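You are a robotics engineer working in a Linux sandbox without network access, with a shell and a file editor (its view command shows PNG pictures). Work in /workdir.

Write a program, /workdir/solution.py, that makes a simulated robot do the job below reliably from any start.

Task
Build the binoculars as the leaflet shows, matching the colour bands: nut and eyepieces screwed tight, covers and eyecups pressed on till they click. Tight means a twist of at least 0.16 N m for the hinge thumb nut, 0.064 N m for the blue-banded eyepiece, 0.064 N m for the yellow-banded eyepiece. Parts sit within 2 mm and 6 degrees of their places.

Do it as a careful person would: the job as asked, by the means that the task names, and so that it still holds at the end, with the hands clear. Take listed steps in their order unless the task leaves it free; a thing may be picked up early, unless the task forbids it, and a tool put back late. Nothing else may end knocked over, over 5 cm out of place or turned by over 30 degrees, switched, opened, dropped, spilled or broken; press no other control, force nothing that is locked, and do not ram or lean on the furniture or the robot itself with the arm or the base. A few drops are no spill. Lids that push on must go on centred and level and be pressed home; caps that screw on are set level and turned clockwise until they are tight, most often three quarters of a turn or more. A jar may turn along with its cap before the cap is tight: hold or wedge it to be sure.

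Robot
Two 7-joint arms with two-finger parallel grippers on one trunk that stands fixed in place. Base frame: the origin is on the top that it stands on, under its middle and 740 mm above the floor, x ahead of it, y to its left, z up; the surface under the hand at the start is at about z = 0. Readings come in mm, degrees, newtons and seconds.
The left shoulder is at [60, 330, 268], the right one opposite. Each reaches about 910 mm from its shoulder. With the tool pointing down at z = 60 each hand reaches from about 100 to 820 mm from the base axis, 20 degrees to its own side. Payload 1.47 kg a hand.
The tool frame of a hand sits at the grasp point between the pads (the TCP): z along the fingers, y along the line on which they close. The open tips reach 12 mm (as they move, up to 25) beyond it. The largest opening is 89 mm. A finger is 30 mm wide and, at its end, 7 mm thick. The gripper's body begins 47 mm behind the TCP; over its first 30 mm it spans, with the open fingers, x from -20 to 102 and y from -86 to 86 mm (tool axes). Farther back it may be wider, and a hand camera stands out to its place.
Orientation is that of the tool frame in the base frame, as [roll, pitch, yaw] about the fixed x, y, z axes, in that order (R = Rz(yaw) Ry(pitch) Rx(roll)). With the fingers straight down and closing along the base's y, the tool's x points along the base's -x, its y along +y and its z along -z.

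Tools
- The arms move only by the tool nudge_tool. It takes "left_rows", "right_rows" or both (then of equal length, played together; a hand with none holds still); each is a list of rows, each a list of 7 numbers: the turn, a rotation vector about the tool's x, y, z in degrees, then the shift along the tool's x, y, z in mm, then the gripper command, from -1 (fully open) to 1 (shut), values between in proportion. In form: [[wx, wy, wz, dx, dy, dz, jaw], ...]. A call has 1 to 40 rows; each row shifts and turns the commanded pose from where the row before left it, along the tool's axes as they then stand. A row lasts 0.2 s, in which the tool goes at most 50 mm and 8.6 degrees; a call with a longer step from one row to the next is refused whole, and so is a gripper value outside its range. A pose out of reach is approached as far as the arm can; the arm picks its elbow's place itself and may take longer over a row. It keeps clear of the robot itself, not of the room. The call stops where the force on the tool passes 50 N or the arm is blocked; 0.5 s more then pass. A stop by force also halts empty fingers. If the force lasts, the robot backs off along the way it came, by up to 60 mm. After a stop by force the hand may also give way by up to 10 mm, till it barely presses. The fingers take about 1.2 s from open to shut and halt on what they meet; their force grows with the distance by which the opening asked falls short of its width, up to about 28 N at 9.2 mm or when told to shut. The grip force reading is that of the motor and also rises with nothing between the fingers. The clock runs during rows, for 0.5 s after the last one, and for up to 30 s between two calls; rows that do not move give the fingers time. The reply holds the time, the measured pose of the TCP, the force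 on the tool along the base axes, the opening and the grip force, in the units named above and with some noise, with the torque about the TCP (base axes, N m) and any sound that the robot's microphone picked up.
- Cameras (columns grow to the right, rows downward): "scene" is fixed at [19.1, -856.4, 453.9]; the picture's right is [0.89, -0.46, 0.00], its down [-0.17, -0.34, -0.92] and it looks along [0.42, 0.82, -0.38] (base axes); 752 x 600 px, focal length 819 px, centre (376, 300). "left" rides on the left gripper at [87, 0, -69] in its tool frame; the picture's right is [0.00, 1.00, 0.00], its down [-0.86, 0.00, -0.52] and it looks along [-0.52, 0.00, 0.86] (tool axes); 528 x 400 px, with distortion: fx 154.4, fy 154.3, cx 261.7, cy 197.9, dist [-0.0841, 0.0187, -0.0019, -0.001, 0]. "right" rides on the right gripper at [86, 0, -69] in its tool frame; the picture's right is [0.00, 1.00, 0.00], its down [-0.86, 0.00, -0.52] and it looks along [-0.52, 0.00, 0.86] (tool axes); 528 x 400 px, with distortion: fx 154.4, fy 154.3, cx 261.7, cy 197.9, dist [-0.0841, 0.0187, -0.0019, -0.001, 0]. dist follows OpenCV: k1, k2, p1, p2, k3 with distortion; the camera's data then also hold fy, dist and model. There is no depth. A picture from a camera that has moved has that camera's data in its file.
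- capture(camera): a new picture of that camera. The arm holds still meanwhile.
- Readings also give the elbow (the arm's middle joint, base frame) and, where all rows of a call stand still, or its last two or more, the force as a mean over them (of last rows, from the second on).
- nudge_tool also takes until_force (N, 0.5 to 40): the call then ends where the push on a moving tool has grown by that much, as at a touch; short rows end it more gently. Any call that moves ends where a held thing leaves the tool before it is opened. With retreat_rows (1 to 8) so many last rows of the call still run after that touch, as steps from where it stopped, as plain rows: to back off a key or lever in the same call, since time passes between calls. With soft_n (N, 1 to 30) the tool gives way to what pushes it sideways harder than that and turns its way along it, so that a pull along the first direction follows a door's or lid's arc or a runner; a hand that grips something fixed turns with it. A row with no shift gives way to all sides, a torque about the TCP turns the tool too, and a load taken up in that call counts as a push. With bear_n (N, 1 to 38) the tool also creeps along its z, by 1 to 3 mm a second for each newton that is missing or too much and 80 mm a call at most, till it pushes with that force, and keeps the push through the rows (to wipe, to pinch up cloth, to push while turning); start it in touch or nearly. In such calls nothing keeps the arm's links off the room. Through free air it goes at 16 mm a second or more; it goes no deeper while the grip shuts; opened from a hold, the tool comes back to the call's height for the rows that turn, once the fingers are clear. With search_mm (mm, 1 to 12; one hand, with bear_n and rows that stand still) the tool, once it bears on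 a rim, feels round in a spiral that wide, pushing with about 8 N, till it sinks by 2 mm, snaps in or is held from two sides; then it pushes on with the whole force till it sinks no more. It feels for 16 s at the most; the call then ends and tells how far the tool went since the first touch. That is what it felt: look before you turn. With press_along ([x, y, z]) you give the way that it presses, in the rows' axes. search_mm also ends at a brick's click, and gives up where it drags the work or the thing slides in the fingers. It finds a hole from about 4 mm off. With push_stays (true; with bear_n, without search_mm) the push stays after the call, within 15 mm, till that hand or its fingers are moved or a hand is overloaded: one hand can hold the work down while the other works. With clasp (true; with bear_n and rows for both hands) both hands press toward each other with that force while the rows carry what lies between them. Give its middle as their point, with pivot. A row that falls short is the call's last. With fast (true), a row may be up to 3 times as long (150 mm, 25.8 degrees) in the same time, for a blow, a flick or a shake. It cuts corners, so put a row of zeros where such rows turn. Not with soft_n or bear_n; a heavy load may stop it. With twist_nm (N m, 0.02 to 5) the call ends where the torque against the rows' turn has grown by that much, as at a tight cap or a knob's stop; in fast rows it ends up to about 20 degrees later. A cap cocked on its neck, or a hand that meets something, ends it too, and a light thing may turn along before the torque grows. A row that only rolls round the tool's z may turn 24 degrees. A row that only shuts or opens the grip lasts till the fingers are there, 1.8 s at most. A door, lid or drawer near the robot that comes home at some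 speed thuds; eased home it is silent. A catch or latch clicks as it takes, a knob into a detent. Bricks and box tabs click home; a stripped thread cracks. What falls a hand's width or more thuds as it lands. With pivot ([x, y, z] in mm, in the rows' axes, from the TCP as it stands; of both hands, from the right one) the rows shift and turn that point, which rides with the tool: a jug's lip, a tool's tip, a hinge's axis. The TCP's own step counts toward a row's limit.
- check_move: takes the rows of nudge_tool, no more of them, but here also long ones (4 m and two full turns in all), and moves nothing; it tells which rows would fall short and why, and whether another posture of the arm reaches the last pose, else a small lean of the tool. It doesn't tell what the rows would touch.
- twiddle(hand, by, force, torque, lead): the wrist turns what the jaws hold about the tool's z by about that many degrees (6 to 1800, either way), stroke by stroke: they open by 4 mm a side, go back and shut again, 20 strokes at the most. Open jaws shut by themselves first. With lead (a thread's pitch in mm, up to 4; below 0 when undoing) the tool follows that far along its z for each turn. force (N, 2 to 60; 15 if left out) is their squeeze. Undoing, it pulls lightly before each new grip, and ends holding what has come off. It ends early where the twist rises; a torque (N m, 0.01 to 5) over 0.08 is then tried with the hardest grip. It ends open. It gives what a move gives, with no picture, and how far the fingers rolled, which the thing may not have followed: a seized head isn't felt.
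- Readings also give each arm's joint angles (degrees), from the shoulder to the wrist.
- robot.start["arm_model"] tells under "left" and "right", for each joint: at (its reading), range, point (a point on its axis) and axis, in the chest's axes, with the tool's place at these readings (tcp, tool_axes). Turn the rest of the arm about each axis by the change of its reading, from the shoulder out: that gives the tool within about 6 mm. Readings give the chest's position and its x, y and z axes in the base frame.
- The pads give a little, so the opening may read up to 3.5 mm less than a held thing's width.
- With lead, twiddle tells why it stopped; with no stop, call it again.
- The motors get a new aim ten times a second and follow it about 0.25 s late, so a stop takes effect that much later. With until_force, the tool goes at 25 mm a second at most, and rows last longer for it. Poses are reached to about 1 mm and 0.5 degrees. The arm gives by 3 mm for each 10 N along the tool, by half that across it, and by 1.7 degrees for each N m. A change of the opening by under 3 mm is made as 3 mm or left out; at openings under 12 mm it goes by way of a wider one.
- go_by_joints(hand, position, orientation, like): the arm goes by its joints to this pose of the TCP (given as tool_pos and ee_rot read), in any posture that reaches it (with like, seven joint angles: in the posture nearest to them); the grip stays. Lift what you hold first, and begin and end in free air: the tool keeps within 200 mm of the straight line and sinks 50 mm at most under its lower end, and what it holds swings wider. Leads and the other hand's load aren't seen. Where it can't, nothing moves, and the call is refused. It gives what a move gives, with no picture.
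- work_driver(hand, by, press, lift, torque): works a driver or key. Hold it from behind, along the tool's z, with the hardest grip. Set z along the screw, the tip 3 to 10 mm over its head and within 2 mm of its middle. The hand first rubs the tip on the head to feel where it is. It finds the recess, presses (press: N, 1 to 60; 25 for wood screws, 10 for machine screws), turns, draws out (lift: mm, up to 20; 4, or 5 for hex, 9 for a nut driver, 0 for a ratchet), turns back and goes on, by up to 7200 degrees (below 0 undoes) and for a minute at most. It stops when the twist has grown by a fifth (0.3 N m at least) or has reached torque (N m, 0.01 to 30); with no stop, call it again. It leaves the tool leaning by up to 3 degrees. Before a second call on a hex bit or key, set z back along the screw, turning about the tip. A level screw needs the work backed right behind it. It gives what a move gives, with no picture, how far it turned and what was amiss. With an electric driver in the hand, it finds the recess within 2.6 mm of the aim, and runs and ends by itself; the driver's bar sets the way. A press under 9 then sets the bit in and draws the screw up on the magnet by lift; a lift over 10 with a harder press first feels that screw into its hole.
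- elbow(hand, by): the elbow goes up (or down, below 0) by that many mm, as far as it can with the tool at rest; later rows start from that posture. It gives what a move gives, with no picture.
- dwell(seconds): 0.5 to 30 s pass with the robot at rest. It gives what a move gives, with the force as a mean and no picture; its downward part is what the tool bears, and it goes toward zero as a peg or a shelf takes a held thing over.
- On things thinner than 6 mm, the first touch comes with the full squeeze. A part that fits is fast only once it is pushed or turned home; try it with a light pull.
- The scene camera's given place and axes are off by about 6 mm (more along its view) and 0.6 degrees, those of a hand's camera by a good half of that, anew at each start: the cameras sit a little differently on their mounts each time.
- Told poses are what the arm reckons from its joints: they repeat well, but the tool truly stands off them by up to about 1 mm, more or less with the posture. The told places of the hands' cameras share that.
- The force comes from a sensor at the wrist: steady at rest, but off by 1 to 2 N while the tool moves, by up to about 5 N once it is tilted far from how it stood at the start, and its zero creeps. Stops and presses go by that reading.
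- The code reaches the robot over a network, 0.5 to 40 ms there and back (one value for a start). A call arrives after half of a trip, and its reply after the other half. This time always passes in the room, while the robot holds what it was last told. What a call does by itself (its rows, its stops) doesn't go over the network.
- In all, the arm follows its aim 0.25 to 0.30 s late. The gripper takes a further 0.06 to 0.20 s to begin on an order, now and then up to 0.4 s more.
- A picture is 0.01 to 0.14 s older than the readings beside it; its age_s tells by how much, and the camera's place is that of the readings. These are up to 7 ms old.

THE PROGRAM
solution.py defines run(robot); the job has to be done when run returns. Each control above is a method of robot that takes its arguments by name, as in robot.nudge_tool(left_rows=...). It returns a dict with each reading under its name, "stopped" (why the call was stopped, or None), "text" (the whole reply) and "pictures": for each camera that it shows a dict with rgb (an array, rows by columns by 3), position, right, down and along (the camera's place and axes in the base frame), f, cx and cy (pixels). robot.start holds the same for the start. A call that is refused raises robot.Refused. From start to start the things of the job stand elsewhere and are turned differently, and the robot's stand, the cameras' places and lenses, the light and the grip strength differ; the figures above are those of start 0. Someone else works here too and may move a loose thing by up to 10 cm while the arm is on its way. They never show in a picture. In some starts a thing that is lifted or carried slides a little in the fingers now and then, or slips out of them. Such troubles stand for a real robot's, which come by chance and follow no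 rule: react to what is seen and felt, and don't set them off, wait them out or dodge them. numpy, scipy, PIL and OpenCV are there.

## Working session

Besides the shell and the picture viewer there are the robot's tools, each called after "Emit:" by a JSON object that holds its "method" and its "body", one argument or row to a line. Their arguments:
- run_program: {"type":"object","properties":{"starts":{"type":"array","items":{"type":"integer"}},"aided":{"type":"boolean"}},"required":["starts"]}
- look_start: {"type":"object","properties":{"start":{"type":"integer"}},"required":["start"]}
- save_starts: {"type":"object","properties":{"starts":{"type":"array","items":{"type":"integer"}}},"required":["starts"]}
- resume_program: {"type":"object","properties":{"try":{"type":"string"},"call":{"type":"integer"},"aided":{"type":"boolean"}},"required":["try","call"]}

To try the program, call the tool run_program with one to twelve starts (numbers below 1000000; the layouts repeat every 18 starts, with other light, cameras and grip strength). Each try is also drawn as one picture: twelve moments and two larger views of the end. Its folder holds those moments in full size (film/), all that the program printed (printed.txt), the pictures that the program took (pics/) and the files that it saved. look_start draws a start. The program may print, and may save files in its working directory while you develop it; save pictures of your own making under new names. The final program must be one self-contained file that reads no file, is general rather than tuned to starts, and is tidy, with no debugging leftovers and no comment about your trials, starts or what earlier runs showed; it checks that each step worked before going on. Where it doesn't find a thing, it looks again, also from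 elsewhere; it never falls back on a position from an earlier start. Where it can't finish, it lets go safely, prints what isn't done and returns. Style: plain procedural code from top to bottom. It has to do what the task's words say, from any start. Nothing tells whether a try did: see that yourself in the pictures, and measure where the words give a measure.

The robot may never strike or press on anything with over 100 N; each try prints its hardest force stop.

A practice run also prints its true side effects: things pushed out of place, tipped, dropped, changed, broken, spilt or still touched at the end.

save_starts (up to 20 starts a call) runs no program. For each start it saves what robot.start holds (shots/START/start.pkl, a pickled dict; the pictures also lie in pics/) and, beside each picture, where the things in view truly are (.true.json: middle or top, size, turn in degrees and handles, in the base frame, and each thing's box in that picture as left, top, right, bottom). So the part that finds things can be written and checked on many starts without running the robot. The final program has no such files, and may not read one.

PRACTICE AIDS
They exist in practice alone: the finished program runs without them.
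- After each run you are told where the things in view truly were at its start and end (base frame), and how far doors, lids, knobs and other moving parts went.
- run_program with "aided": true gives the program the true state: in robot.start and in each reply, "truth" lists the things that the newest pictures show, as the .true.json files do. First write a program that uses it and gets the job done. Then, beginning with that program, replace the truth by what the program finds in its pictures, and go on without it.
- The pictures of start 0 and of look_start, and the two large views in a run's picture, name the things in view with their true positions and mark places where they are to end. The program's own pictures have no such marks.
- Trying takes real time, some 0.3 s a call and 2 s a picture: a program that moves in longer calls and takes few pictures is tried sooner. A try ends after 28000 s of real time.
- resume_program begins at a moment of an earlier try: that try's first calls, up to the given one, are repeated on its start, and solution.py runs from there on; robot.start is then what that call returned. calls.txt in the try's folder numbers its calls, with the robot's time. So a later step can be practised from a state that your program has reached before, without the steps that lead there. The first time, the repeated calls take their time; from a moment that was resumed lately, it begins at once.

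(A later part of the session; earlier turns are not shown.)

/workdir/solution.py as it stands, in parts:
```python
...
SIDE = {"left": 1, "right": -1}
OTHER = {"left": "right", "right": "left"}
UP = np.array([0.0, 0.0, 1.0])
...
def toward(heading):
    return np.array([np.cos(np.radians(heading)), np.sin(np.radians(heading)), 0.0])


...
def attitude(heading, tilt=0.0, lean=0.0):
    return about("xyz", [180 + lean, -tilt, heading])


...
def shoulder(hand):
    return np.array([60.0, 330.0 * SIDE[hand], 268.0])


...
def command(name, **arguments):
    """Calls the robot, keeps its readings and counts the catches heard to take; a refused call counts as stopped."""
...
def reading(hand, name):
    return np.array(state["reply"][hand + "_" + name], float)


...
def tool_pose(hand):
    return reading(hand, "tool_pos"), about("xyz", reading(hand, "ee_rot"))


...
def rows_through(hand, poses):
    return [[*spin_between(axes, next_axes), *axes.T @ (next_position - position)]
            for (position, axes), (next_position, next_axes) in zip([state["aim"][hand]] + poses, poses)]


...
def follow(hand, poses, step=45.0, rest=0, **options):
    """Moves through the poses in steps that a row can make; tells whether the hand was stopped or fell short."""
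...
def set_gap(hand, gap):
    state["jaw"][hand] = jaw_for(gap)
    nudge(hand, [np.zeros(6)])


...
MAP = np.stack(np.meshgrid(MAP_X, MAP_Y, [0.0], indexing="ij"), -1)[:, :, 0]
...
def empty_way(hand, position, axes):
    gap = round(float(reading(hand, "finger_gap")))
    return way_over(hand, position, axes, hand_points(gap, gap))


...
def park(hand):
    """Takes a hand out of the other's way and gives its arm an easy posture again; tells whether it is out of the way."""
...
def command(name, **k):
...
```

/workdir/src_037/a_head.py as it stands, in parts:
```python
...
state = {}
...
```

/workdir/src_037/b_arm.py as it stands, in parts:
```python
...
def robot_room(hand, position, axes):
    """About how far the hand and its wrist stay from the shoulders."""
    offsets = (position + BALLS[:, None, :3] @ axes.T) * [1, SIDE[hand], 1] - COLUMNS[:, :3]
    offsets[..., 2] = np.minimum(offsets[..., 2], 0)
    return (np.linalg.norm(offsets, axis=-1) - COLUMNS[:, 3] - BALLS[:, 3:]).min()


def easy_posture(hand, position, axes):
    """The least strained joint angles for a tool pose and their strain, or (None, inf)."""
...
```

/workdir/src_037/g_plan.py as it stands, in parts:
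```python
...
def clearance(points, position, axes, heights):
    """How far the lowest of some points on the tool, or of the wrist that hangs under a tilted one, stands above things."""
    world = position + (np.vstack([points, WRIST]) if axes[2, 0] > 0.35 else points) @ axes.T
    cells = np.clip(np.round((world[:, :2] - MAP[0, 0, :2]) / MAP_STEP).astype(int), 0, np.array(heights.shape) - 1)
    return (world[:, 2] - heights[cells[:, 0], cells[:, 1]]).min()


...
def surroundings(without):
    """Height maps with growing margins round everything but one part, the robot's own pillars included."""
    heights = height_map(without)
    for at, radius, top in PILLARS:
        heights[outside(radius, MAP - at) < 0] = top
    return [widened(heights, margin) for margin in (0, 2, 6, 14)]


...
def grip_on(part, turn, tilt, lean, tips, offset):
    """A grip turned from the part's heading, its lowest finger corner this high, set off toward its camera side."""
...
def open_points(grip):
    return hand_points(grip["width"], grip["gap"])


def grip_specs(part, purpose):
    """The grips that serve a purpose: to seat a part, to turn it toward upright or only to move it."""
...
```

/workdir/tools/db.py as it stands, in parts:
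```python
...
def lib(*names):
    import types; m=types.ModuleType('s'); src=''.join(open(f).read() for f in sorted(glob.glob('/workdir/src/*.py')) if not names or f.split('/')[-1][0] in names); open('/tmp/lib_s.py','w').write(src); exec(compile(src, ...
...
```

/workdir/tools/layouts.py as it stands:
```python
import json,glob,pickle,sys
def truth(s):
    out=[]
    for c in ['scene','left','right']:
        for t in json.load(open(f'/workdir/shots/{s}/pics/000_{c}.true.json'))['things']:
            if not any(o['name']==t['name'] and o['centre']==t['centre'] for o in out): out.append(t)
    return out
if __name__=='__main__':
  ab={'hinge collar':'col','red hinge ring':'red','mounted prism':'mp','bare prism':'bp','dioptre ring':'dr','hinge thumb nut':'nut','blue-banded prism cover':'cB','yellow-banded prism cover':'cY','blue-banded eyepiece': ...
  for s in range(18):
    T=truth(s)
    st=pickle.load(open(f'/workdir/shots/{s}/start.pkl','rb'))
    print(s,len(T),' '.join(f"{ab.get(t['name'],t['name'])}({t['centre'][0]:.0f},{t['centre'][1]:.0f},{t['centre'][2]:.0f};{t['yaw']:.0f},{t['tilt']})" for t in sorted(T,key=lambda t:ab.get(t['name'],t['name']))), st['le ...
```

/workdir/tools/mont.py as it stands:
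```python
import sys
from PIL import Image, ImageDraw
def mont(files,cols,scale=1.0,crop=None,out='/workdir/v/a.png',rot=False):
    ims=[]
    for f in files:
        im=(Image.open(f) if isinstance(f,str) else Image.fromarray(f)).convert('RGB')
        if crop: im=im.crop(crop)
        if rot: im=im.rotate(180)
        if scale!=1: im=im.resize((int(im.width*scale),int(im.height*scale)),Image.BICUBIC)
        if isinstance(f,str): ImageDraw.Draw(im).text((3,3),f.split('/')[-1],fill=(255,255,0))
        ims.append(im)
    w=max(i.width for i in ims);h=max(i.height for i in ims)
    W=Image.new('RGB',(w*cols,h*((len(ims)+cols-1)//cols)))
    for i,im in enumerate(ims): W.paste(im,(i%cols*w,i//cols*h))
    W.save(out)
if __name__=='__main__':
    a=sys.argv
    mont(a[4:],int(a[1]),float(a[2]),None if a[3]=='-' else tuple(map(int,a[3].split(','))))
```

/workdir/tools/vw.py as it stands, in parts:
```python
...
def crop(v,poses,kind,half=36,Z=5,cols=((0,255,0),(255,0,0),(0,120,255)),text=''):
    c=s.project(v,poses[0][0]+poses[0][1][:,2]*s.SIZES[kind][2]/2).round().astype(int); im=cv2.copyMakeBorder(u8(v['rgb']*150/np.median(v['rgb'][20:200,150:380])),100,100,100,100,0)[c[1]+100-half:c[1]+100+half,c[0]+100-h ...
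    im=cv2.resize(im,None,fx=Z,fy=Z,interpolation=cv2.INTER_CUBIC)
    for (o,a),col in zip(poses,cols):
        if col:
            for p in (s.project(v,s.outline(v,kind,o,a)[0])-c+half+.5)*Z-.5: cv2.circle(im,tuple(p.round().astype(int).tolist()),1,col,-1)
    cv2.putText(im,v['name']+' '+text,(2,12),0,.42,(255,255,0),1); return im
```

```bash
cd /workdir; ls runs/037_start327/film | head -20; cat tools/t13.py; cat tools/db.py
```

```text
00_0s.png
01_56s.png
02_106s.png
03_206s.png
04_326s.png
05_453s.png
06_728s.png
07_952s.png
08_1196s.png
09_1472s.png
10_1737s.png
11_2103s.png
from vw import *
import sys
ims=[]
for a in sys.argv[1:]:
    v=pickle.load(open(f'/workdir/runs/{a.split(":")[0]}/view{int(a.split(":")[1]):04d}.pkl','rb')); ims.append(v['rgb'])
mont(ims,2)
import sys,glob,pickle,numpy as np; sys.path.insert(0,'/workdir/tools')
from layouts import truth
from mont import mont
np.set_printoptions(precision=2,suppress=True,linewidth=170)
AB={'hinge collar':'collar','red hinge ring':'red ring','mounted prism':'mounted prism','bare prism':'bare prism','dioptre ring':'dioptre ring','hinge thumb nut':'nut','blue-banded prism cover':'blue cover','yellow-banded prism cover':'yellow cover','blue-banded eyepiece':'blue eyepiece','yellow-banded eyepiece':'yellow eyepiece','rubber eyecup':'eyecup'}
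BODY=np.array([(316,-50),(316,0),(316,-50),(316,50),(316,-50),(316,-100),(266,0),(216,0),(216,100),(316,-50),(316,-50),(266,-50),(316,150),(316,50),(316,50),(266,50),(266,100),(316,50)],float)
LEAF={1:(601,58,-90),2:(608,-139,-85),3:(636,-15,-94),4:(614,-25,-94),5:(616,-149,-91),7:(520,-66,-96),8:(506,33,-93),9:(639,-17,-91),10:(635,-120,-92),11:(584,-75,-94),12:(629,182,-86),14:(620,36,-87),15:(577,111,-84),16:(585,97,-94)}
def conv(t):
    k=AB[t['name']]; return (k,t['centre'][0],t['centre'][1],t['yaw']+(-22 if 'cover' in k else 180 if 'eyepiece' in k else 0))
TRUTH=[[conv(t) for t in truth(s) if t['name'] in AB] for s in range(18)]
TRUTH[11].append(('bare prism',48,103,39))
def big(o):
    if isinstance(o,dict) and 'lying' in o: o=dict(o,pitch=90*o['lying'],roll=(o.get('roll',0)+270)%360*o['lying']); del o['lying']
    if isinstance(o,dict): return {k:(v.astype(np.float32) if k=='rgb' else big(v)) for k,v in o.items()}
    if isinstance(o,list): return [big(v) for v in o]
    return o
def data(L): return big(pickle.load(open(glob.glob(f'/workdir/runs/01[78]_start{108+L}/data.pkl')[0],'rb')))
def lib(*names):
    import types; m=types.ModuleType('s'); src=''.join(open(f).read() for f in sorted(glob.glob('/workdir/src/*.py')) if not names or f.split('/')[-1][0] in names); open('/tmp/lib_s.py','w').write(src); exec(compile(src,'/tmp/lib_s.py','exec'),m.__dict__); return m
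def u8(a): return np.clip(a,0,255).astype(np.uint8)
```

```bash
cd /workdir/tools; cat > t14.py <<'E'
from db import *; import sys,itertools
s=lib()
def load(run,call):
    st=pickle.load(open(f'/workdir/runs/{run}/state{call:04d}.pk','rb')); s.state.update(st); return st
if __name__=='__main__':
  for run,call,kind in (('037_start327',726,'blue eyepiece'),('037_start339',608,'dioptre ring')):
    load(run,call); p=[p for p in s.state['parts'] if p['kind']==kind][0]; maps=s.surroundings(p)
    print(run,p['place'],p['heading'],[(q['kind'],q['place'][:2].round().tolist()) for q in s.state['parts'] if q is not p], s.state['body'])
    rows=[]
    for spec in s.grip_specs(p,'move'):
        g=s.grip_on(p,*spec); c=s.clearance(s.open_points(g),g['position'],g['axes'],maps[0]); q,st=s.easy_posture('left',g['position'],g['axes'])
        if q is not None and not spec[4]: rows.append((st,c,s.robot_room('left',g['position'],g['axes']),spec,q))
    rows.sort(key=lambda r:r[0])
    for r in rows[:8]: print('  %.1f clear %.0f room %.0f'%r[:3],r[3],r[4].round())
    print('  clear ones'); 
    for r in [r for r in rows if r[1]>0.4][:6]: print('  %.1f clear %.0f room %.0f'%r[:3],r[3],r[4].round())
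E
python3 t14.py; grep -n "PILLARS\|WORK_RADIUS *=" ../src/*.py | head
```

```text
037_start327 [175.21 344.73   0.  ] 52.96000000000001 [('eyecup', [421.0, -239.0]), ('eyecup', [333.0, 294.0]), ('dioptre ring', [417.0, 47.0]), ('yellow eyepiece', [176.0, 19.0]), ('dioptre ring', [313.0, -75.0])] [316.35  49.82   0.  ]
  0.8 clear 2 room 85 (180, 60, -12, 1.5, 0) [ -81.   27.   48.  149.   -8.   74. -152.]
  0.9 clear 2 room 60 (180, 45, -12, 1.5, 0) [ -97.    4.   72.  160.    6.   64. -160.]
  1.0 clear 2 room 63 (0, -30, 12, 1.5, 0) [-24. -16.   8. 171.  10.  56.  24.]
  1.0 clear -95 room 76 (90, 60, 0, 1.5, 0) [ 85.  32. -56. 152.  11.  71. 152.]
  1.0 clear 2 room 76 (180, 60, 0, 1.5, 0) [-101.   32.   56.  152.  -10.   71. -152.]
  1.1 clear 2 room 43 (180, 30, -12, 1.5, 0) [ -11.  -16.   -8.  172.    5.   56. -152.]
  1.1 clear -84 room 71 (90, 60, 0, np.float64(11.900000000000002), 0) [ 89.  31. -60. 152.  10.  73. 152.]
  1.1 clear 12 room 71 (180, 60, 0, np.float64(11.900000000000002), 0) [-104.   31.   60.  152.   -9.   73. -152.]
  clear ones
  0.8 clear 2 room 85 (180, 60, -12, 1.5, 0) [ -81.   27.   48.  149.   -8.   74. -152.]
  0.9 clear 2 room 60 (180, 45, -12, 1.5, 0) [ -97.    4.   72.  160.    6.   64. -160.]
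  1.0 clear 2 room 63 (0, -30, 12, 1.5, 0) [-24. -16.   8. 171.  10.  56.  24.]
  1.0 clear 2 room 76 (180, 60, 0, 1.5, 0) [-101.   32.   56.  152.  -10.   71. -152.]
  1.1 clear 2 room 43 (180, 30, -12, 1.5, 0) [ -11.  -16.   -8.  172.    5.   56. -152.]
  1.1 clear 12 room 71 (180, 60, 0, np.float64(11.900000000000002), 0) [-104.   31.   60.  152.   -9.   73. -152.]
037_start339 [115.05 252.98   0.  ] 0.0 [('eyecup', [344.0, 186.0]), ('eyecup', [410.0, 85.0])] [265.68  49.75   0.  ]
  1.1 clear -302 room 62 (90, 60, 0, 1.5, 0) [146.  33. -59. 153.  16.  73. 152.]
  1.1 clear -95 room 64 (150, 60, 0, 1.5, 0) [ -30.   34.   59.  152.  -19.   75. -152.]
  1.2 clear -315 room 55 (180, 60, 0, 1.5, 0) [ -57.   34.   62.  157.  -15.   69. -148.]
  1.2 clear -110 room 67 (120, 60, 0, 1.5, 0) [126.  37. -60. 150.  25.  79. 152.]
  1.6 clear -328 room 40 (210, 60, 0, 1.5, 0) [ -86.   31.   65.  165.  -10.   62. -148.]
  1.7 clear -325 room 50 (60, 60, 0, 1.5, 0) [153.  18. -47. 160.  -5.  65. 164.]
  1.8 clear -328 room 34 (30, 60, 0, 1.5, 0) [-124.   89.  -64.  162.   56.   96.  104.]
  2.2 clear -325 room 23 (240, 60, 0, 1.5, 0) [-153.   88.   60.  167.  -61.   98. -104.]
  clear ones
  3.3 clear 2 room 46 (300, -30, 0, 1.5, 0) [118. -66. -84. 171. -58.  88.  44.]
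../src/e_find.py:24:WORK_RADIUS = 540
../src/e_find.py:26:PILLARS = (([0, 0, 0], 48, 80), ([60, 330, 0], 66, 330), ([60, -330, 0], 66, 330))
../src/e_find.py:109:        apart = [footprint(other, part["place"]) for other in found] + [outside(r + 8, part["place"] - at) for at, r, _ in PILLARS]
../src/g_plan.py:95:    for at, radius, top in PILLARS:
```

View /workdir/runs/037_start339/film/10_1483s.png

```text
The path /workdir/runs/037_start339/film/10_1483s.png does not exist. Please provide a valid path.
```

```bash
cd /workdir; ls runs/037_start339/film; sed -n 1,60p src/e_find.py | cut -c1-170
```

```text
00_0s.png
01_42s.png
02_96s.png
03_204s.png
04_294s.png
05_410s.png
06_569s.png
07_783s.png
08_1017s.png
09_1262s.png
10_1477s.png
11_1702s.png


# ---------------------------------------------------------------- finding the parts on the map

BLACK, OLIVE, BLUE, YELLOW = (-1.1, 0, 0), (-0.33, -0.1, 0.4), (-0.2, -0.27, -0.5), (-0.17, 0.18, 0.85)
# A kind, its pitch, and its patches on the map: each a tone and a radius or (x0, x1, y0, y1).
LOOKS = [
    ("collar", STANDING, [((-0.15, 0.24, 0.9), 9.5), ((-1.0, 0.24, 0.8), 4.5)]),
    ("red ring", STANDING, [((-0.2, 0.9, 0.52), 14.5), ((-0.95, 0.7, 0.4), 4.5)]),
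    ("nut", STANDING, [((0.47, 0.04, 0.08), 11.3)]),
    ("mounted prism", STANDING, [((-0.62, 0.03, 0.05), (-23, 23, -12.5, 12.5))]),
    ("bare prism", STANDING, [((-0.3, 0, 0), (-18, 18, -13, 13))]),
    ("dioptre ring", STANDING, [((0.4, 0.04, 0.08), 17), ((-0.38, 0, 0.02), 12.3)]),
    ("eyecup", STANDING, [((-1.3, 0, 0), 18.5), ((-0.57, 0, 0), 9)]),
] + [look for colour, band in (("blue", BLUE), ("yellow", YELLOW)) for look in (
    (colour + " cover", LYING, [(OLIVE, (-39, 19, -31, 31)), (band, (22, 33, -4, 27))]),
    (colour + " cover", LYING, [(OLIVE, (-39, 19, -31, 31)), (band, (22, 33, -27, 4))]),
    (colour + " cover", STANDING, [(OLIVE, (-31, 31, -31, 31)), (band, (-25, 3, -25, 3)), (BLACK, (-21, -1, -21, -1))]),
    (colour + " eyepiece", LYING, [(BLACK, (-19, 19, -12, 12)), (band, (2, 12, -12, 12))]),
    (colour + " eyepiece", STANDING, [(np.add(BLACK, band) / 2, 15), (BLACK, 9)]))]
LOW_MAP, HIGH_MAP = 9.0, 46.0
PLATE = (-45, 46, -100, 100)
PIN_TOP = 105.0
WORK_RADIUS = 540
# The trunk and the arms' bases: place, radius and height.
PILLARS = (([0, 0, 0], 48, 80), ([60, 330, 0], 66, 330), ([60, -330, 0], 66, 330))


def best_pattern(picture, zones, headings, region):
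    """Where in a region of the map the weighted means over some rectangles add up highest: fit, place, heading."""
    half = int(max(np.abs(shape).max() for _, shape, _ in zones) / MAP_STEP) + 4
    cells = np.stack(np.meshgrid(*[np.arange(-half, half + 1) * MAP_STEP] * 2, indexing="ij"), -1)
    results = []
    for heading in headings:
        gaps = [(weight, outside(shape, cells @ about("z", heading)[:2, :2]), depth) for weight, shape, depth in zones]
        masks = [(weight, (gap <= 0) & (gap > -depth)) for weight, gap, depth in gaps]
        fit = cv2.filter2D(picture, -1, np.float32(sum(weight * mask / mask.sum() for weight, mask in masks)))
        fit *= outside(region, MAP) < 0
        results.append((fit.max(), MAP[np.unravel_index(fit.argmax(), fit.shape)], heading))
    return max(results, key=lambda result: result[0])


def find_stand_and_leaflet(views):
    """Finds the bright stand plate with the dark body on it, and the leaflet's pale front edge behind them."""
    tone = top_map(views, LOW_MAP)[0]
    zones = ((1, (-44, 44, -98, 98), 10), (-1, (-52, 52, -106, 106), 8), (-0.5, (-24, 24, -62, 62), 24))
    fit, state["body"], _ = best_pattern(np.clip(tone[..., 0], -0.4, 0.4), zones, [0], (130, 500, -300, 300))
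    pale = np.clip(tone[..., 0] + 2 * tone[..., 2], -0.1, 0.5)
    zones = ((1, (0, 10, -210, 210), 9), (-1, (-12, -2, -210, 210), 9))
    state["leaflet"] = best_pattern(pale, zones, np.arange(-15, 15.1, 1.5), (state["body"][0] + 120, 700, -400, 400))[1:]
    return fit > 0.25


def body_top():
    return max([PIN_TOP] + [part["place"][2] + extent(part)[2] for part in state["fitted"]])


def body_hull():
    return state["body"] + corners(-31, 31, -76, 76, 9, body_top() - 12)
```

View /workdir/runs/037_start339/film/10_1477s.png

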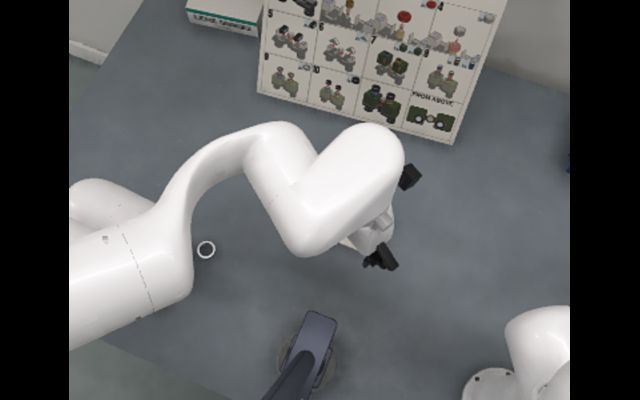

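```bash
cd /workdir; python3 -c "
from PIL import Image
im=Image.open('runs/037_start339/film.png'); print(im.size)
w,h=im.size
im.crop((0,h*0.58,w,h)).resize((1200,int(h*0.42*1200/w))).save('v/a.png')"
```

```text
(1280, 1000)
```

View /workdir/v/a.png

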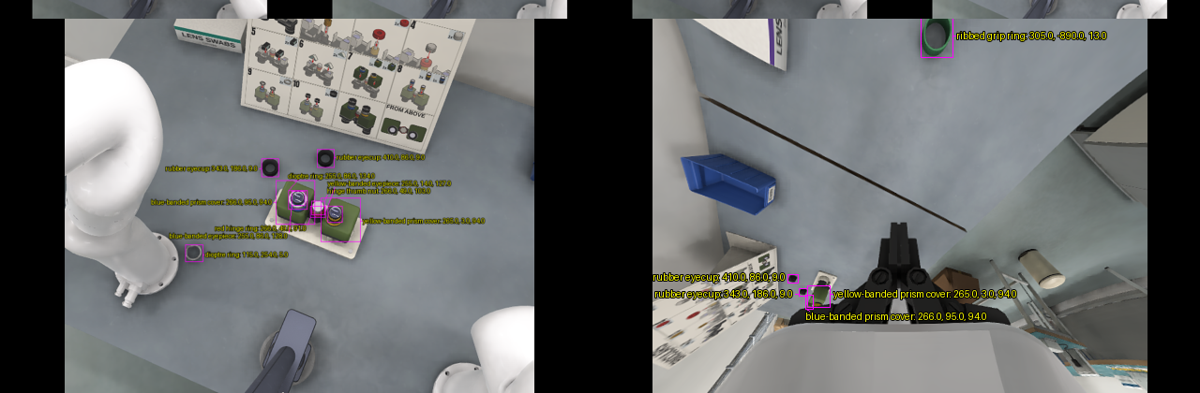

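```bash
cd /workdir; cat > e30.py <<'E'
import re
def run(robot):
    state.update(robot=robot, reply=robot.start, jaw=dict.fromkeys(SIDE, -1.0), mount_error=dict.fromkeys(SIDE, np.zeros(6)),
                 body=np.array([266.,50,0]), pin={}, parts=[], fitted=[], misses=[], spots=[], clicks=0,
                 furniture=np.clip(2.4 * (MAP[..., 0] - 390), 140, 272))
    state.update(aim={hand: tool_pose(hand) for hand in SIDE})
    for hand in ('right','left'):
        other=OTHER[hand]; S=SIDE[other]
        park(hand); park(other); set_gap(hand,45)
        axes=attitude(-40*S); pos=np.array([300,100*S,220.])
        follow(hand, empty_way(hand,pos,axes)+[(pos,axes)])
        for az,rad,q1 in ((60,380,None),(60,500,None),(100,480,None),(60,470,-150),(60,470,-110),(100,470,-165)):
            p=shoulder(other)*[1,1,0]+rad*toward(az*S)+320*UP; like=easy_posture(other,p,attitude(az*S))[0]
            if q1 is not None: like[2]+=like[0]-q1; like[0]=q1
            r=command('go_by_joints',hand=other,position=p.tolist(),orientation=[180,0,az*S],like=like.tolist())
            print(hand,az,rad,q1,'like',like.round(),'got',reading(other,'joint angles').round(),r['stopped'])
            for tilt,z in ((0,25),(0,105),(-15,25),(-30,25),(-30,105)):
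                out=[]
                for a in (-85,-55,-25,5):
                    ax=attitude(a*S,tilt); c=shoulder(other)*[1,1,0]
                    poses=[(c+260*toward(a*S)+200*UP,ax)]+[(c+r_*toward(a*S)+z*UP,ax) for r_ in range(260,59,-10)]
                    rows=[[*map(float,row),state['jaw'][hand]] for row in rows_through(hand,poses)]
                    t=command('check_move',**{hand+'_rows':rows}).get(hand+' hand would fall short')
                    if t is None: out.append('  ok'); continue
                    t=str(t); n=int(re.search(r'row (\d+)',t)[1]); why=re.search(r'\(row \d+: (.*?);',t)[1]
                    out.append(f"{260-10*(n-3):3d}{'o' if 'other' in why else 'b' if 'body' in why else 's' if 'stretch' in why else '?'}")
                print('    ',tilt,z,*out)
E
cat src/*.py e30.py > solution.py; python3 -m py_compile solution.py
```

```text
(no output)
```

Emit:
{"method": "run_program", "body": {
  "starts": [339]
}}

```text
start 339: the program ran to its end; ended at 68 s after 267 calls; force stops 0; side effects: none; picture: runs/038_start339/film.png
truly, at the start (base frame, mm): hinge collar middle [240.0, 219.0, 7.0], turned -105.0 degrees; red hinge ring middle [120.0, 154.0, 5.0], turned 21.0 degrees; mounted prism middle [190.0, 62.0, 10.0], turned -37.0 degrees; bare prism middle [339.0, 93.0, 10.0], turned 34.0 degrees; dioptre ring middle [115.0, 254.0, 5.0], turned -51.0 degrees; mounted prism middle [103.0, -8.0, 10.0], turned -49.0 degrees; bare prism middle [298.0, -111.0, 10.0], turned 10.0 degrees; dioptre ring middle [379.0, -179.0, 5.0], turned 86.0 degrees; hinge thumb nut middle [163.0, -70.0, 7.0], turned 126.0 degrees; blue-banded prism cover middle [334.0, 382.0, 29.0], turned -68.0 degrees; blue-banded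 eyepiece middle [179.0, -14.0, 12.0], turned -36.0 degrees; rubber eyecup middle [343.0, 186.0, 9.0], turned 142.0 degrees; yellow-banded prism cover middle [376.0, -26.0, 29.0], turned 37.0 degrees; yellow-banded eyepiece middle [309.0, -175.0, 12.0], turned -31.0 degrees; rubber eyecup middle [410.0, 86.0, 9.0], turned -149.0 degrees; binocular body middle [266.0, 50.0, 57.0], turned -90.0 degrees
truly, at the end (base frame, mm): hinge collar middle [240.0, 219.0, 7.0], turned -105.0 degrees; red hinge ring middle [120.0, 154.0, 5.0], turned 21.0 degrees; mounted prism middle [190.0, 62.0, 10.0], turned -37.0 degrees; bare prism middle [339.0, 93.0, 10.0], turned 34.0 degrees; dioptre ring middle [115.0, 254.0, 5.0], turned -51.0 degrees; mounted prism middle [103.0, -8.0, 10.0], turned -49.0 degrees; bare prism middle [298.0, -111.0, 10.0], turned 10.0 degrees; dioptre ring middle [379.0, -179.0, 5.0], turned 86.0 degrees; hinge thumb nut middle [163.0, -70.0, 7.0], turned 126.0 degrees; blue-banded prism cover middle [334.0, 382.0, 29.0], turned -68.0 degrees; blue-banded eyepiece middle [179.0, -14.0, 12.0], turned -36.0 degrees; rubber eyecup middle [343.0, 186.0, 9.0], turned 142.0 degrees; yellow-banded prism cover middle [376.0, -26.0, 29.0], turned 37.0 degrees; yellow-banded eyepiece middle [309.0, -175.0, 12.0], turned -31.0 degrees; rubber eyecup middle [410.0, 86.0, 9.0], turned -149.0 degrees; binocular body middle [266.0, 50.0, 57.0], turned -90.0 degrees
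0s
     -30 105  90b 100b 120o 280s
right 60 470 -150 like [-150.   -2.   90.  104.    0.   78.    0.] got [-115.   -3.   53.  104.    3.   78.   -2.] None
     0 25 120o 120b 130o 280s
     0 105 130o 130o 150o 280s
     -15 25 100b 100b 110b 280s
     -30 25  80b  90b 100b 280s
     -30 105  90b 100b 100b 280s
right 60 470 -110 like [-110.   -2.   50.  104.    0.   78.    0.] got [-115.   -3.   53.  104.    2.   78.   -2.] None
     0 25 120o 120b 130o 280s
     0 105 130o 130o 150o 280s
     -15 25 100b 100b 110b 280s
     -30 25  80b  90b 100b 280s
     -30 105  90b 100b 100b 280s
right 100 470 -165 like [-165.   -2.   65.  104.   -0.   78.    0.] got [-155.   -3.   53.  104.    3.   78.   -2.] None
     0 25 120o 120o 130b 280s
     0 105 120o 130o 130o 280s
     -15 25 100b 100b 110b 280s
     -30 25  80b  90b 100b 280s
     -30 105  90b 100b 100b 280s
left 60 380 None like [-60. -19.  -0. 121.  -0.  78.   0.] got [-58. -19.  -2. 121.  -0.  78.   0.] None
     0 25 130o 170o 180o 280s
     0 105 170o 180o 180o 280s
     -15 25 100b 100o 120o 280s
     -30 25  80b  90b 100b 280s
     -30 105  90b 110o 120o 280s
left 60 500 None like [-60.   4.   0.  97.  -0.  79.   0.] got [-57.   4.  -3.  97.   0.  79.  -0.] None
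     0 25 120o 170o 180o 280s
     0 105 130o 170o 180o 280s
     -15 25 100b 100o 120o 280s
     -30 25  80b  90b 100b 280s
     -30 105  90b 110o 120o 280s
left 100 480 None like [-100.    0.   -0.  102.   -0.   78.    0.] got [-74.  -0. -25. 102.   0.  78.   0.] None
     0 25 120b 140o 180o 280s
     0 105 140b 150o 180o 280s
     -15 25 100b 100b 120o 280s
     -30 25  80b  90b 100b 280s
     -30 105  90b 100b 120o 280s
left 60 470 -150 like [-150.   -2.   90.  104.   -0.   78.    0.] got [-113.   -3.   51.  104.    2.   78.   -2.] None
     0 25 120o 120b 130b 280s
     0 105 140b 130o 150o 280s
     -15 25 100b 100b 100b 280s
     -30 25  80b  90b 100b 280s
     -30 105  90b 100b 100b 280s
left 60 470 -110 like [-110.   -2.   50.  104.   -0.   78.    0.] got [-113.   -3.   51.  104.    2.   78.   -2.] None
     0 25 120o 120b 130o 280s
     0 105 140b 130o 150o 280s
     -15 25 100b 100b 100b 280s
     -30 25  80b  90b 100b 280s
     -30 105  90b 100b 100b 280s
left 100 470 -165 like [-165.   -2.   65.  104.   -0.   78.    0.] got [-160.   -3.   58.  104.    3.   78.   -3.] None
     0 25 120o 120o 130b 280s
     0 105 120o 120o 130o 280s
     -15 25 100b 100b 100b 280s
     -30 25  80b  90b 100b 280s
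     -30 105  90b 100b 100b 280s
```

```bash
cd /workdir; grep -E "^ +(919|920|968|969|1015|1016) " runs/037_start339/log.txt | cut -c1-250; grep -E "^(919|920|921)\b" runs/037_start339/calls.txt | cut -c1-300; head -12 runs/038_start339/printed.txt;  grep -B1 -A3 "SHORT left" runs/037_start327/log.txt | sed -n 1,12p | cut -c1-220
```

```text
      919 1494s r nudge40 [183.9 232.  155.2] [-59.9 -28.4   0.1] F [0.6 0.3 0.5] M [-0.07, 0.05, 0.03] gap 45.5 q [ 26  21  49 120  12  27 121] 
      920 1495s r nudge5 [114.2 252.3 106.1] [-59.9 -29.9   0.2] F [0.5 0.2 0.7] M [-0.09, 0.02, 0.03] gap 45.5 
      968 1594s r nudge40 [184.7 231.6 145.5] [-46.  -28.2   0.1] F [1.  0.5 0.8] M [-0.12, 0.07, 0.05] gap 0.0 q [ 31  24  44 115  16  36 104] 
      969 1595s r nudge5 [114.9 252.2 107.6] [-44.9 -29.8   0. ] F [1.1 0.7 0.7] M [-0.12, 0.05, 0.06] gap 0.0 
      1015 1690s r nudge40 [185.5 231.3 146.8] [-45.7 -28.5   0. ] F [0.5 0.5 0.8] M [-0.11, 0.01, 0.05] gap 0.0 q [ 26  26  48 114  12  36 106] 
      1016 1692s r nudge5 [115.4 252.1 107.5] [-45.2 -29.9   0.1] F [0.3 0.2 0.8] M [-0.07, -0.01, 0.02] gap 0.0 
919 1493.5 s nudge_tool
920 1494.6 s nudge_tool
921 1494.7 s check_move
right 60 380 None like [-60. -19.  -0. 121.   0.  78.   0.] got [-58. -20.  -2. 121.  -1.  78.   0.] None
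     0 25 130o 170o 180o 280s
     0 105 180o 180o 180o 280s
     -15 25 100b 100o 120o 280s
     -30 25  80o  90b 100b 280s
     -30 105  90b 110o 120o 280s
right 60 500 None like [-60.   4.   0.  97.   0.  79.   0.] got [-57.   4.  -3.  97.   0.  79.  -0.] None
     0 25 120o 170o 180o 280s
     0 105 130o 170o 180o 280s
     -15 25 100b 100o 120o 280s
     -30 25  80b  90b 100b 280s
     -30 105  90b 110o 120o 280s
      SHORT right row 23, 24, 25, 26, 27, 28, 29, 30 (row 23: the arm would meet the other arm; short by 64.0 mm and 5.0 degrees; another posture of the arm reaches the last pose)
      SHORT left row 16, 17, 18, 19, 20, 21, 22, 23, 24, 25, 26, 27 (row 16: the arm would meet the robot's body; short by 48.0 mm and 14.0 degrees; no clear posture reaches the last pose from here; it does with the t
      SHORT right row 23, 24, 25, 26, 27, 28, 29 (row 23: the arm would meet the other arm; short by 64.0 mm and 5.0 degrees; no clear posture reaches the last pose from here; it does with the tool turned by [20.0, -7.
      SHORT left row 16, 17, 18, 19, 20, 21, 22, 23, 24, 25, 26, 27 (row 16: the arm would meet the robot's body; short by 48.0 mm and 14.0 degrees; no clear posture reaches the last pose from here; it does with the t
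      SHORT right row 23, 24, 25, 26, 27, 28, 29 (row 23: the arm would meet the other arm; short by 64.0 mm and 5.0 degrees; no clear posture reaches the last pose from here)
      SHORT right row 23, 24, 25, 26, 27, 28, 29 (row 23: the arm would meet the other arm; short by 64.0 mm and 5.0 degrees; no clear posture reaches the last pose from here; it does with the tool turned by [7.0, -3.0
      SHORT left row 16, 17, 18, 19, 20, 21, 22, 23, 24, 25, 26, 27 (row 16: the arm would meet the robot's body; short by 48.0 mm and 14.0 degrees; no clear posture reaches the last pose from here; it does with the t
      SHORT right row 23, 24, 25, 26, 27, 28, 29 (row 23: the arm would meet the other arm; short by 64.0 mm and 5.0 degrees; no clear posture reaches the last pose from here)
      SHORT right row 23, 24, 25, 26, 27, 28, 29, 30 (row 23: the arm would meet the other arm; short by 64.0 mm and 5.0 degrees; another posture of the arm reaches the last pose)
      SHORT right row 23, 24, 25, 26, 27, 28, 29, 30 (row 23: the arm would meet the other arm; short by 64.0 mm and 5.0 degrees; another posture of the arm reaches the last pose)
--
      SHORT right row 23, 24, 25, 26, 27, 28, 29, 30 (row 23: the arm would meet the other arm; short by 64.0 mm and 5.0 degrees; another posture of the arm reaches the last pose)
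```

```bash
cd /workdir; grep -n "STOP" runs/037_start332/log.txt | grep -v "force on the tool gr\|twist\|left the" | cut -c1-260 | head; echo; grep -h "STOP" runs/037_start*/log.txt | sed -E 's/.*STOP //; s/[0-9.]+/N/g; s/heard.*//' | cut -c1-80 | sort | uniq -c | sort -rn | head
```

```text
118:      112 263s l nudge19 until=2.50 [419.8 499.8  35.2] [ 55.4 -14.9   0. ] F [-0.8  0.9  0.9] M [-0.1, -0.11, 0.05] gap 17.6 STOP stopped in row 14 (left hand): the force on the tool changed by as muc
142:      132 294s l nudge40 until=2.50 [215.4 100.2  98.2] [-90.    0.2   0. ] F [ 0.2  0.8 -0.1] M [-0.08, 0.04, 0.0] gap 18.0 STOP stopped in row 40 (left hand): the force on the tool changed by as muc
167:      151 321s l nudge20 until=2.50 [448.  360.2  26.1] [ 4.5  0.2 -0.1] F [0.1 0.5 0.2] M [-0.08, 0.04, 0.0] gap 27.5 STOP stopped in row 14 (left hand): the force on the tool changed by as muc
191:      171 349s l nudge27 until=2.50 [215.5 100.2 112.4] [90.   0.1  0. ] F [0.2 0.5 0.1] M [-0.04, 0.05, 0.0] gap 27.5 STOP stopped in row 25 (left hand): the force on the tool changed by as muc
217:      191 372s l nudge10 until=2.50 [215.7  99.4 130.3] [89.2 -0.  -0.1] F [ 0.2 -0.1 -0.2] M [-0.1, 0.0, -0.01] gap 23.5 STOP stopped in row 7 (left hand): the force on the tool changed by as much
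279:      252 490s l nudge12 until=2.50 [215.1 100.3 135.2] [150.    0.2  -0.2] F [0.2 0.8 0. ] M [-0.1, 0.05, 0.0] gap 13.6 STOP stopped in row 8 (left hand): the force on the tool changed by as much
351:      316 630s l nudge20 until=2.50 [440.1 358.8  35.4] [ 4.6 -0.   0. ] F [-0.7  0.4  0. ] M [-0.06, -0.05, -0.01] gap 22.0 STOP stopped in row 13 (left hand): the force on the tool changed by as muc
375:      336 662s l nudge34 until=2.50 [214.5 129.2 102.6] [-89.8  -0.1   0.2] F [ 0.4  0.3 -0.3] M [-0.02, -0.02, -0.01] gap 42.0 STOP stopped in row 27 (left hand): the force on the tool changed by as muc
378:      339 668s l nudge14 until=2.50 [215.4 129.7  97.5] [-90.3   0.1  -0.2] F [-0.2  0.6  0. ] M [-0.05, -0.05, -0.01] gap 42.0 STOP stopped in row 13 (left hand): the force on the tool changed by as muc
443:      399 794s r nudge20 until=2.50 [ 361.2 -299.6   34.8] [ 5.8 -0.  -0.1] F [ 0.3 -0.4 -0.8] M [0.03, 0.09, 0.01] gap 22.0 STOP stopped in row 14 (right hand): the force on the tool changed by as mu

    195 stopped in row N (right hand): the force on the tool changed by as muc
    162 stopped in row N (right hand): the force on the tool changed by as mu
    144 stopped in row N (left hand): the force on the tool changed by as much
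    132 stopped in row N (left hand): the force on the tool changed by as muc
     15 stopped in row N (left hand): the torque grew by the amount asked; th
      8 stopped in row N (left hand): the held thing left the tool; the comman
      7 stopped in row N (right hand): the torque grew by the amount asked; t
      7 stopped in row N (right hand): the held thing left the tool; the comma
      7 stopped in row N (left hand): the torque grew by the amount asked; the
      4 stopped in row N (right hand): the torque grew by the amount asked; th
```

```bash
cd /workdir; cat src/c_cam.py src/f_fit.py
```

```text
# ---------------------------------------------------------------- cameras

def picture_axes(picture):
    return np.array([picture["right"], picture["down"], picture["along"]], float)


def nominal_mount(hand):
    """The told place and axes of a hand camera in its tool's frame."""
    picture = state["robot"].start["pictures"][hand]
    position, axes = tool_pose(hand)
    return axes.T @ (np.array(picture["position"]) - position), picture_axes(picture) @ axes


def take_view(hand):
    picture = command("capture", camera=hand)["pictures"][hand]
    return {"hand": hand, "rgb": np.asarray(picture["rgb"], np.float32), "gap": float(reading(hand, "finger_gap")),
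            "position": tool_pose(hand)[0], "axes": picture_axes(picture).T @ state["mount"][hand][1],
            "focal": np.array([picture["f"], picture["fy"]]), "centre": np.array([picture["cx"], picture["cy"]]),
            "dist": np.array(picture["dist"], float)}


def aim(view, error=None):
    """Sets the view's camera place and axes from the tool pose and the mount's error."""
    error = state["mount_error"][view["hand"]] if error is None else error
    place, axes = state["mount"][view["hand"]]
    view["eye"] = view["position"] + view["axes"] @ (place + axes.T @ error[:3])
    view["frame"] = Rotation.from_rotvec(error[3:], degrees=True).as_matrix() @ axes @ view["axes"].T
    return view


def project(view, points):
    local = (points - view["eye"]) @ view["frame"].T
    x, y = np.moveaxis(np.clip(local[..., :2] / np.maximum(local[..., 2:], 1e-3), -4, 4), -1, 0)
    k1, k2, p1, p2 = view["dist"][:4]
    r2 = x * x + y * y
    gain = 1 + k1 * r2 + k2 * r2 * r2
    bent = np.stack([x * gain + 2 * p1 * x * y + p2 * (r2 + 2 * x * x),
                     y * gain + 2 * p2 * x * y + p1 * (r2 + 2 * y * y)], -1)
    return bent * view["focal"] + view["centre"]


def pixels_at(image, spots, how=cv2.INTER_LINEAR):
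    return cv2.remap(image, spots.astype(np.float32), None, how)



# ---------------------------------------------------------------- measuring a part by its edges

def outline(view, kind, origin, axes):
    """Points on the edges of a part as the view sees them, and for each a point a little farther along its edge."""
    solids = [origin + solid @ axes.T for solid in SOLIDS[kind] + RIMS.get(kind, [])]
    flats = [np.float32(project(view, solid)) for solid in solids]
    hulls = [cv2.convexHull(flat, returnPoints=False)[:, 0] for flat in flats]
    edges = []
    for k, hull in enumerate(hulls):
        loop = np.r_[hull, hull[0]]
        way = np.r_[0, np.cumsum(np.linalg.norm(np.diff(flats[k][loop], axis=0), axis=1))]
        marks = np.arange(0, way[-1] - 0.3, max(1.5, way[-1] / 150)) + [[0], [0.3]]
        pairs = np.stack([np.interp(marks, way, values) for values in solids[k][loop].T], -1)
        others = [flats[m][hulls[m]] for m in range(len(SOLIDS[kind])) if m != k < len(SOLIDS[kind])]
        shown = [all(cv2.pointPolygonTest(other, spot, True) < -1 for other in others) for spot in project(view, pairs[0]).tolist()]
        edges.append(pairs[:, shown])
    return np.concatenate(edges, axis=1)


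def normals(view, points, ahead):
    along = project(view, ahead) - project(view, points)
    return unit(np.c_[-along[:, 1], along[:, 0]])


def solids_of(part):
    origin, axes = part_pose(part)
    return [origin + solid @ axes.T for solid in SOLIDS[part["kind"]]]


def with_slopes(view, others=()):
    """Adds the view's open pixels, their tones and colour gradients; the stand, the body and other parts are left out."""
    hiding = [state["body"] + corners(*PLATE, 0, 8), body_hull()] + [solid for part in others for solid in solids_of(part)]
    smooth, table = cv2.GaussianBlur(view["rgb"], (0, 0), 0.7), np.median(view["rgb"][20:200, 150:380], axis=(0, 1))
    view["open"] = np.minimum(open_picture(aim(view)), open_picture(view, hiding) - 1)
    view["slopes"] = [np.gradient(smooth / np.median(table), axis=axis) * (view["open"] > 1)[..., None] for axis in (1, 0)]
    view["tones"] = tones(smooth) - tones(table)
    return view


def edge_support(view, spots, across):
    """How clearly the view shows an edge at each spot, from 0 to 1."""
    right, down = view["slopes"]
    change = (pixels_at(right, spots, cv2.INTER_CUBIC) * across[:, :1] + pixels_at(down, spots, cv2.INTER_CUBIC) * across[:, 1:])
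    strength = np.linalg.norm(change, axis=-1)
    return strength / (strength + 0.12)


def shifted(points, middle, move):
    """Points after a move over the table: along x, along y and a turn about their middle."""
    return (points - middle) @ about("z", move[2]).T + middle + move * [1, 1, 0]


def fit_pose(views, kind, origin, axes, reach, turn):
    """Slides and turns a part on the table till its outline meets the edges in the views best."""
    while reach > 0.15:
        middle = origin + axes[:, 2] * SIZES[kind][2] / 2
        steps = np.linspace(-1, 1, max(7, int(1.5 * reach) | 1))
        moves = np.stack(np.meshgrid(steps * reach, steps * reach, np.linspace(-turn, turn, 7 if turn else 1)), -1).reshape(-1, 3)
        total, count = np.zeros(len(moves)), 1e-9
        for view in views:
            if abs(project(view, middle) - view["centre"]).max() > 300:
                continue
            points, ahead = outline(view, kind, origin, axes)
            spots = project(view, points)
            shown = pixels_at(view["open"], spots[None])[0] > 1
            if shown.sum() > 5:
                rates = np.array([project(view, shifted(points, middle, move)) - spots for move in np.eye(3)])
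                trials = spots[shown] + np.tensordot(moves, rates[:, shown], 1)
                total += edge_support(view, trials, normals(view, points, ahead)[shown]).sum(1)
                count += shown.sum()
        move = moves[np.argmax(total - 1e-6 * abs(moves).sum(1))]
        origin, axes = shifted(origin, middle, move), about("z", move[2]) @ axes
        reach, turn = min(reach / 3.5, 2.9), turn / 2.5
    return origin, axes, total.max() / count


def measure(part, views, reach, turn):
    """The part with the place and heading that the views show, and their support for it."""
    start, start_axes = part_pose(part)
    origin, axes, support = fit_pose(views, part["kind"], start, start_axes, reach, 0 if is_round(part) else turn)
    spin = axes @ start_axes.T
    return dict(part, place=origin + spin @ (part["place"] - start), heading=part["heading"] + bearing(spin[:, 0]), support=support)


def band_match(part, view):
    """The share of a banded part's band, as far as it faces the camera, that shows the band's colour."""
    colour, name = part["kind"].split()
    radius, height, x, y = (15.3, 62.6, -10.9, -10.2 if colour == "blue" else 10.2) if name == "cover" else (11.9, 25, 0, 0)
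    origin, axes = part_pose(part)
    points = origin + drum(radius, height - 2, height + 2, x, y) @ axes.T
    facing = dot(unit(points - points.mean(0)), unit(view["eye"] - points))
    _, red, yellow = pixels_at(view["tones"], project(view, points[np.argsort(facing)[-16:]][None]))[0].T
    return np.mean(yellow < -0.25 if colour == "blue" else (yellow > 0.4) & (red > 0.06))


def olive_patch(part, view):
    """The pixels of the olive patch that lies most where a cover is thought to be."""
    _, red, yellow = np.moveaxis(view["tones"], -1, 0)
    olive = cv2.morphologyEx(np.uint8((yellow > 0.17) & (yellow - 2 * red > 0.33) & (red < 0.06)), cv2.MORPH_OPEN, np.ones((3, 3)))
    labels = cv2.connectedComponents(olive)[1]
    votes = np.bincount(labels[box_pixels(part, view) > 0], minlength=2)[1:]
    patch = np.zeros_like(olive)
    if votes.any():
        cv2.fillConvexPoly(patch, cv2.convexHull(cv2.findNonZero(np.uint8(labels == votes.argmax() + 1))), 1)
    return patch & (view["open"] > 1)


def box_pixels(part, view):
    pixels = np.zeros(view["open"].shape, np.uint8)
    spots = np.clip(project(view, solids_of(part)[0]), -2000, 2000)
    return cv2.fillConvexPoly(pixels, cv2.convexHull(np.round(spots).astype(np.int32)), 1) & (view["open"] > 1)


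def overlap(part, views, patches):
    """How well a cover's box coincides with the olive patches, from 0 to 1."""
    boxes = [box_pixels(part, view) for view in views]
    return (sum(np.count_nonzero(box & patch) for box, patch in zip(boxes, patches))
            / (sum(np.count_nonzero(box | patch) for box, patch in zip(boxes, patches)) + 1))


def under(patches, views, place):
    """The middle of what the patches hide near a place, at about half a cover's height."""
    near = place + corners(-110, 110, -110, 110, 27, 31, 3)
    hits = sum(pixels_at(patch, project(view, near[None]))[0] * 1.0 for patch, view in zip(patches, views))
    return np.average(near, axis=0, weights=hits ** 2 + np.full(len(near), 1e-9)) * [1, 1, 0]


def identify_cover(part, views):
    """Measures a cover in each way that it can rest, starting from the place and heading that suit its olive patch."""
    patches = [olive_patch(part, view) for view in views]
    middle = under(patches, views, part["place"])
    upright = dict(part, pitch=STANDING, place=middle)
    middle = 2 * middle - under([box_pixels(upright, view) for view in views], views, middle)
    rests = [(STANDING, 0), (TIPPED, 0), (TIPPED, 270 if "blue" in part["kind"] else 90)] + [(LYING, roll) for roll in (0, 90, 180, 270)]
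    trials = []
    for (pitch, roll), quarter in itertools.product(rests, (0, 90, 180, 270)):
        guesses = [dict(part, pitch=pitch, roll=roll, heading=part["heading"] + quarter + turn) for turn in range(-45, 45, 15)]
        for guess in guesses:
            box = solids_of(guess)[0]
            guess["place"] = guess["place"] + (middle - (box.min(0) + box.max(0)) / 2) * [1, 1, 0]
        trial = measure(max(guesses, key=lambda guess: overlap(guess, views, patches)), views, 9, 10)
        same = (pitch, roll, quarter) == (part["pitch"], part["roll"], 0)
        trial["overlap"] = overlap(trial, views, patches)
        trials.append((merit(trial, views) + 0.6 * trial["overlap"] + 0.015 * same, trial))
    best = max(trials, key=lambda trial: trial[0])[1]
    return dict(best, support=best["support"] * (best["overlap"] > 0.6))


def merit(part, views):
    banded = part["kind"].startswith(("blue", "yellow"))
    return part["support"] + 0.2 * sum(band_match(part, view) / len(views) for view in views if banded)


def best_measure(part, changes, views, reach):
    """Measures a part as it is thought to be and with each of some changes; gives what fits best."""
    trials = [measure(dict(part, **change), views, reach, 12) for change in [{}] + changes]
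    return max(trials, key=lambda trial: merit(trial, views) + 0.015 * (trial is trials[0]))


def identify(part, views, reach):
    """Measures a part, trying a prism at every heading and an eyepiece either way round and upright."""
    if "cover" in part["kind"]:
        return identify_cover(part, views)
    turns = (20, -20, 40, -40, 60, -60, 80, -80) if "prism" in part["kind"] else () if is_round(part) else (28, -28)
    part = best_measure(part, [{"heading": part["heading"] + turn} for turn in turns], views, reach)
    if "eyepiece" not in part["kind"]:
        return part
    ways = [{"pitch": LYING, "heading": part["heading"] + turn} for turn in range(0, 360, 180 if part["pitch"] else 30)]
    return best_measure(part, ways + [{"pitch": STANDING}], views, 12)


def sharpen(part, views):
    """Measures a part from the map in the views that see it most steeply and freely."""
    def worth(view):
        margin = pixels_at(view["open"], project(view, part["place"][None, None]))[0, 0]
        return (margin > 4) * (0.8 + 0.2 * (margin > 12)) * unit(view["eye"] - part["place"])[2]
    return identify(part, [view for view in sorted(views, key=worth)[-4:] if worth(view) > 0.5], 8)
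```

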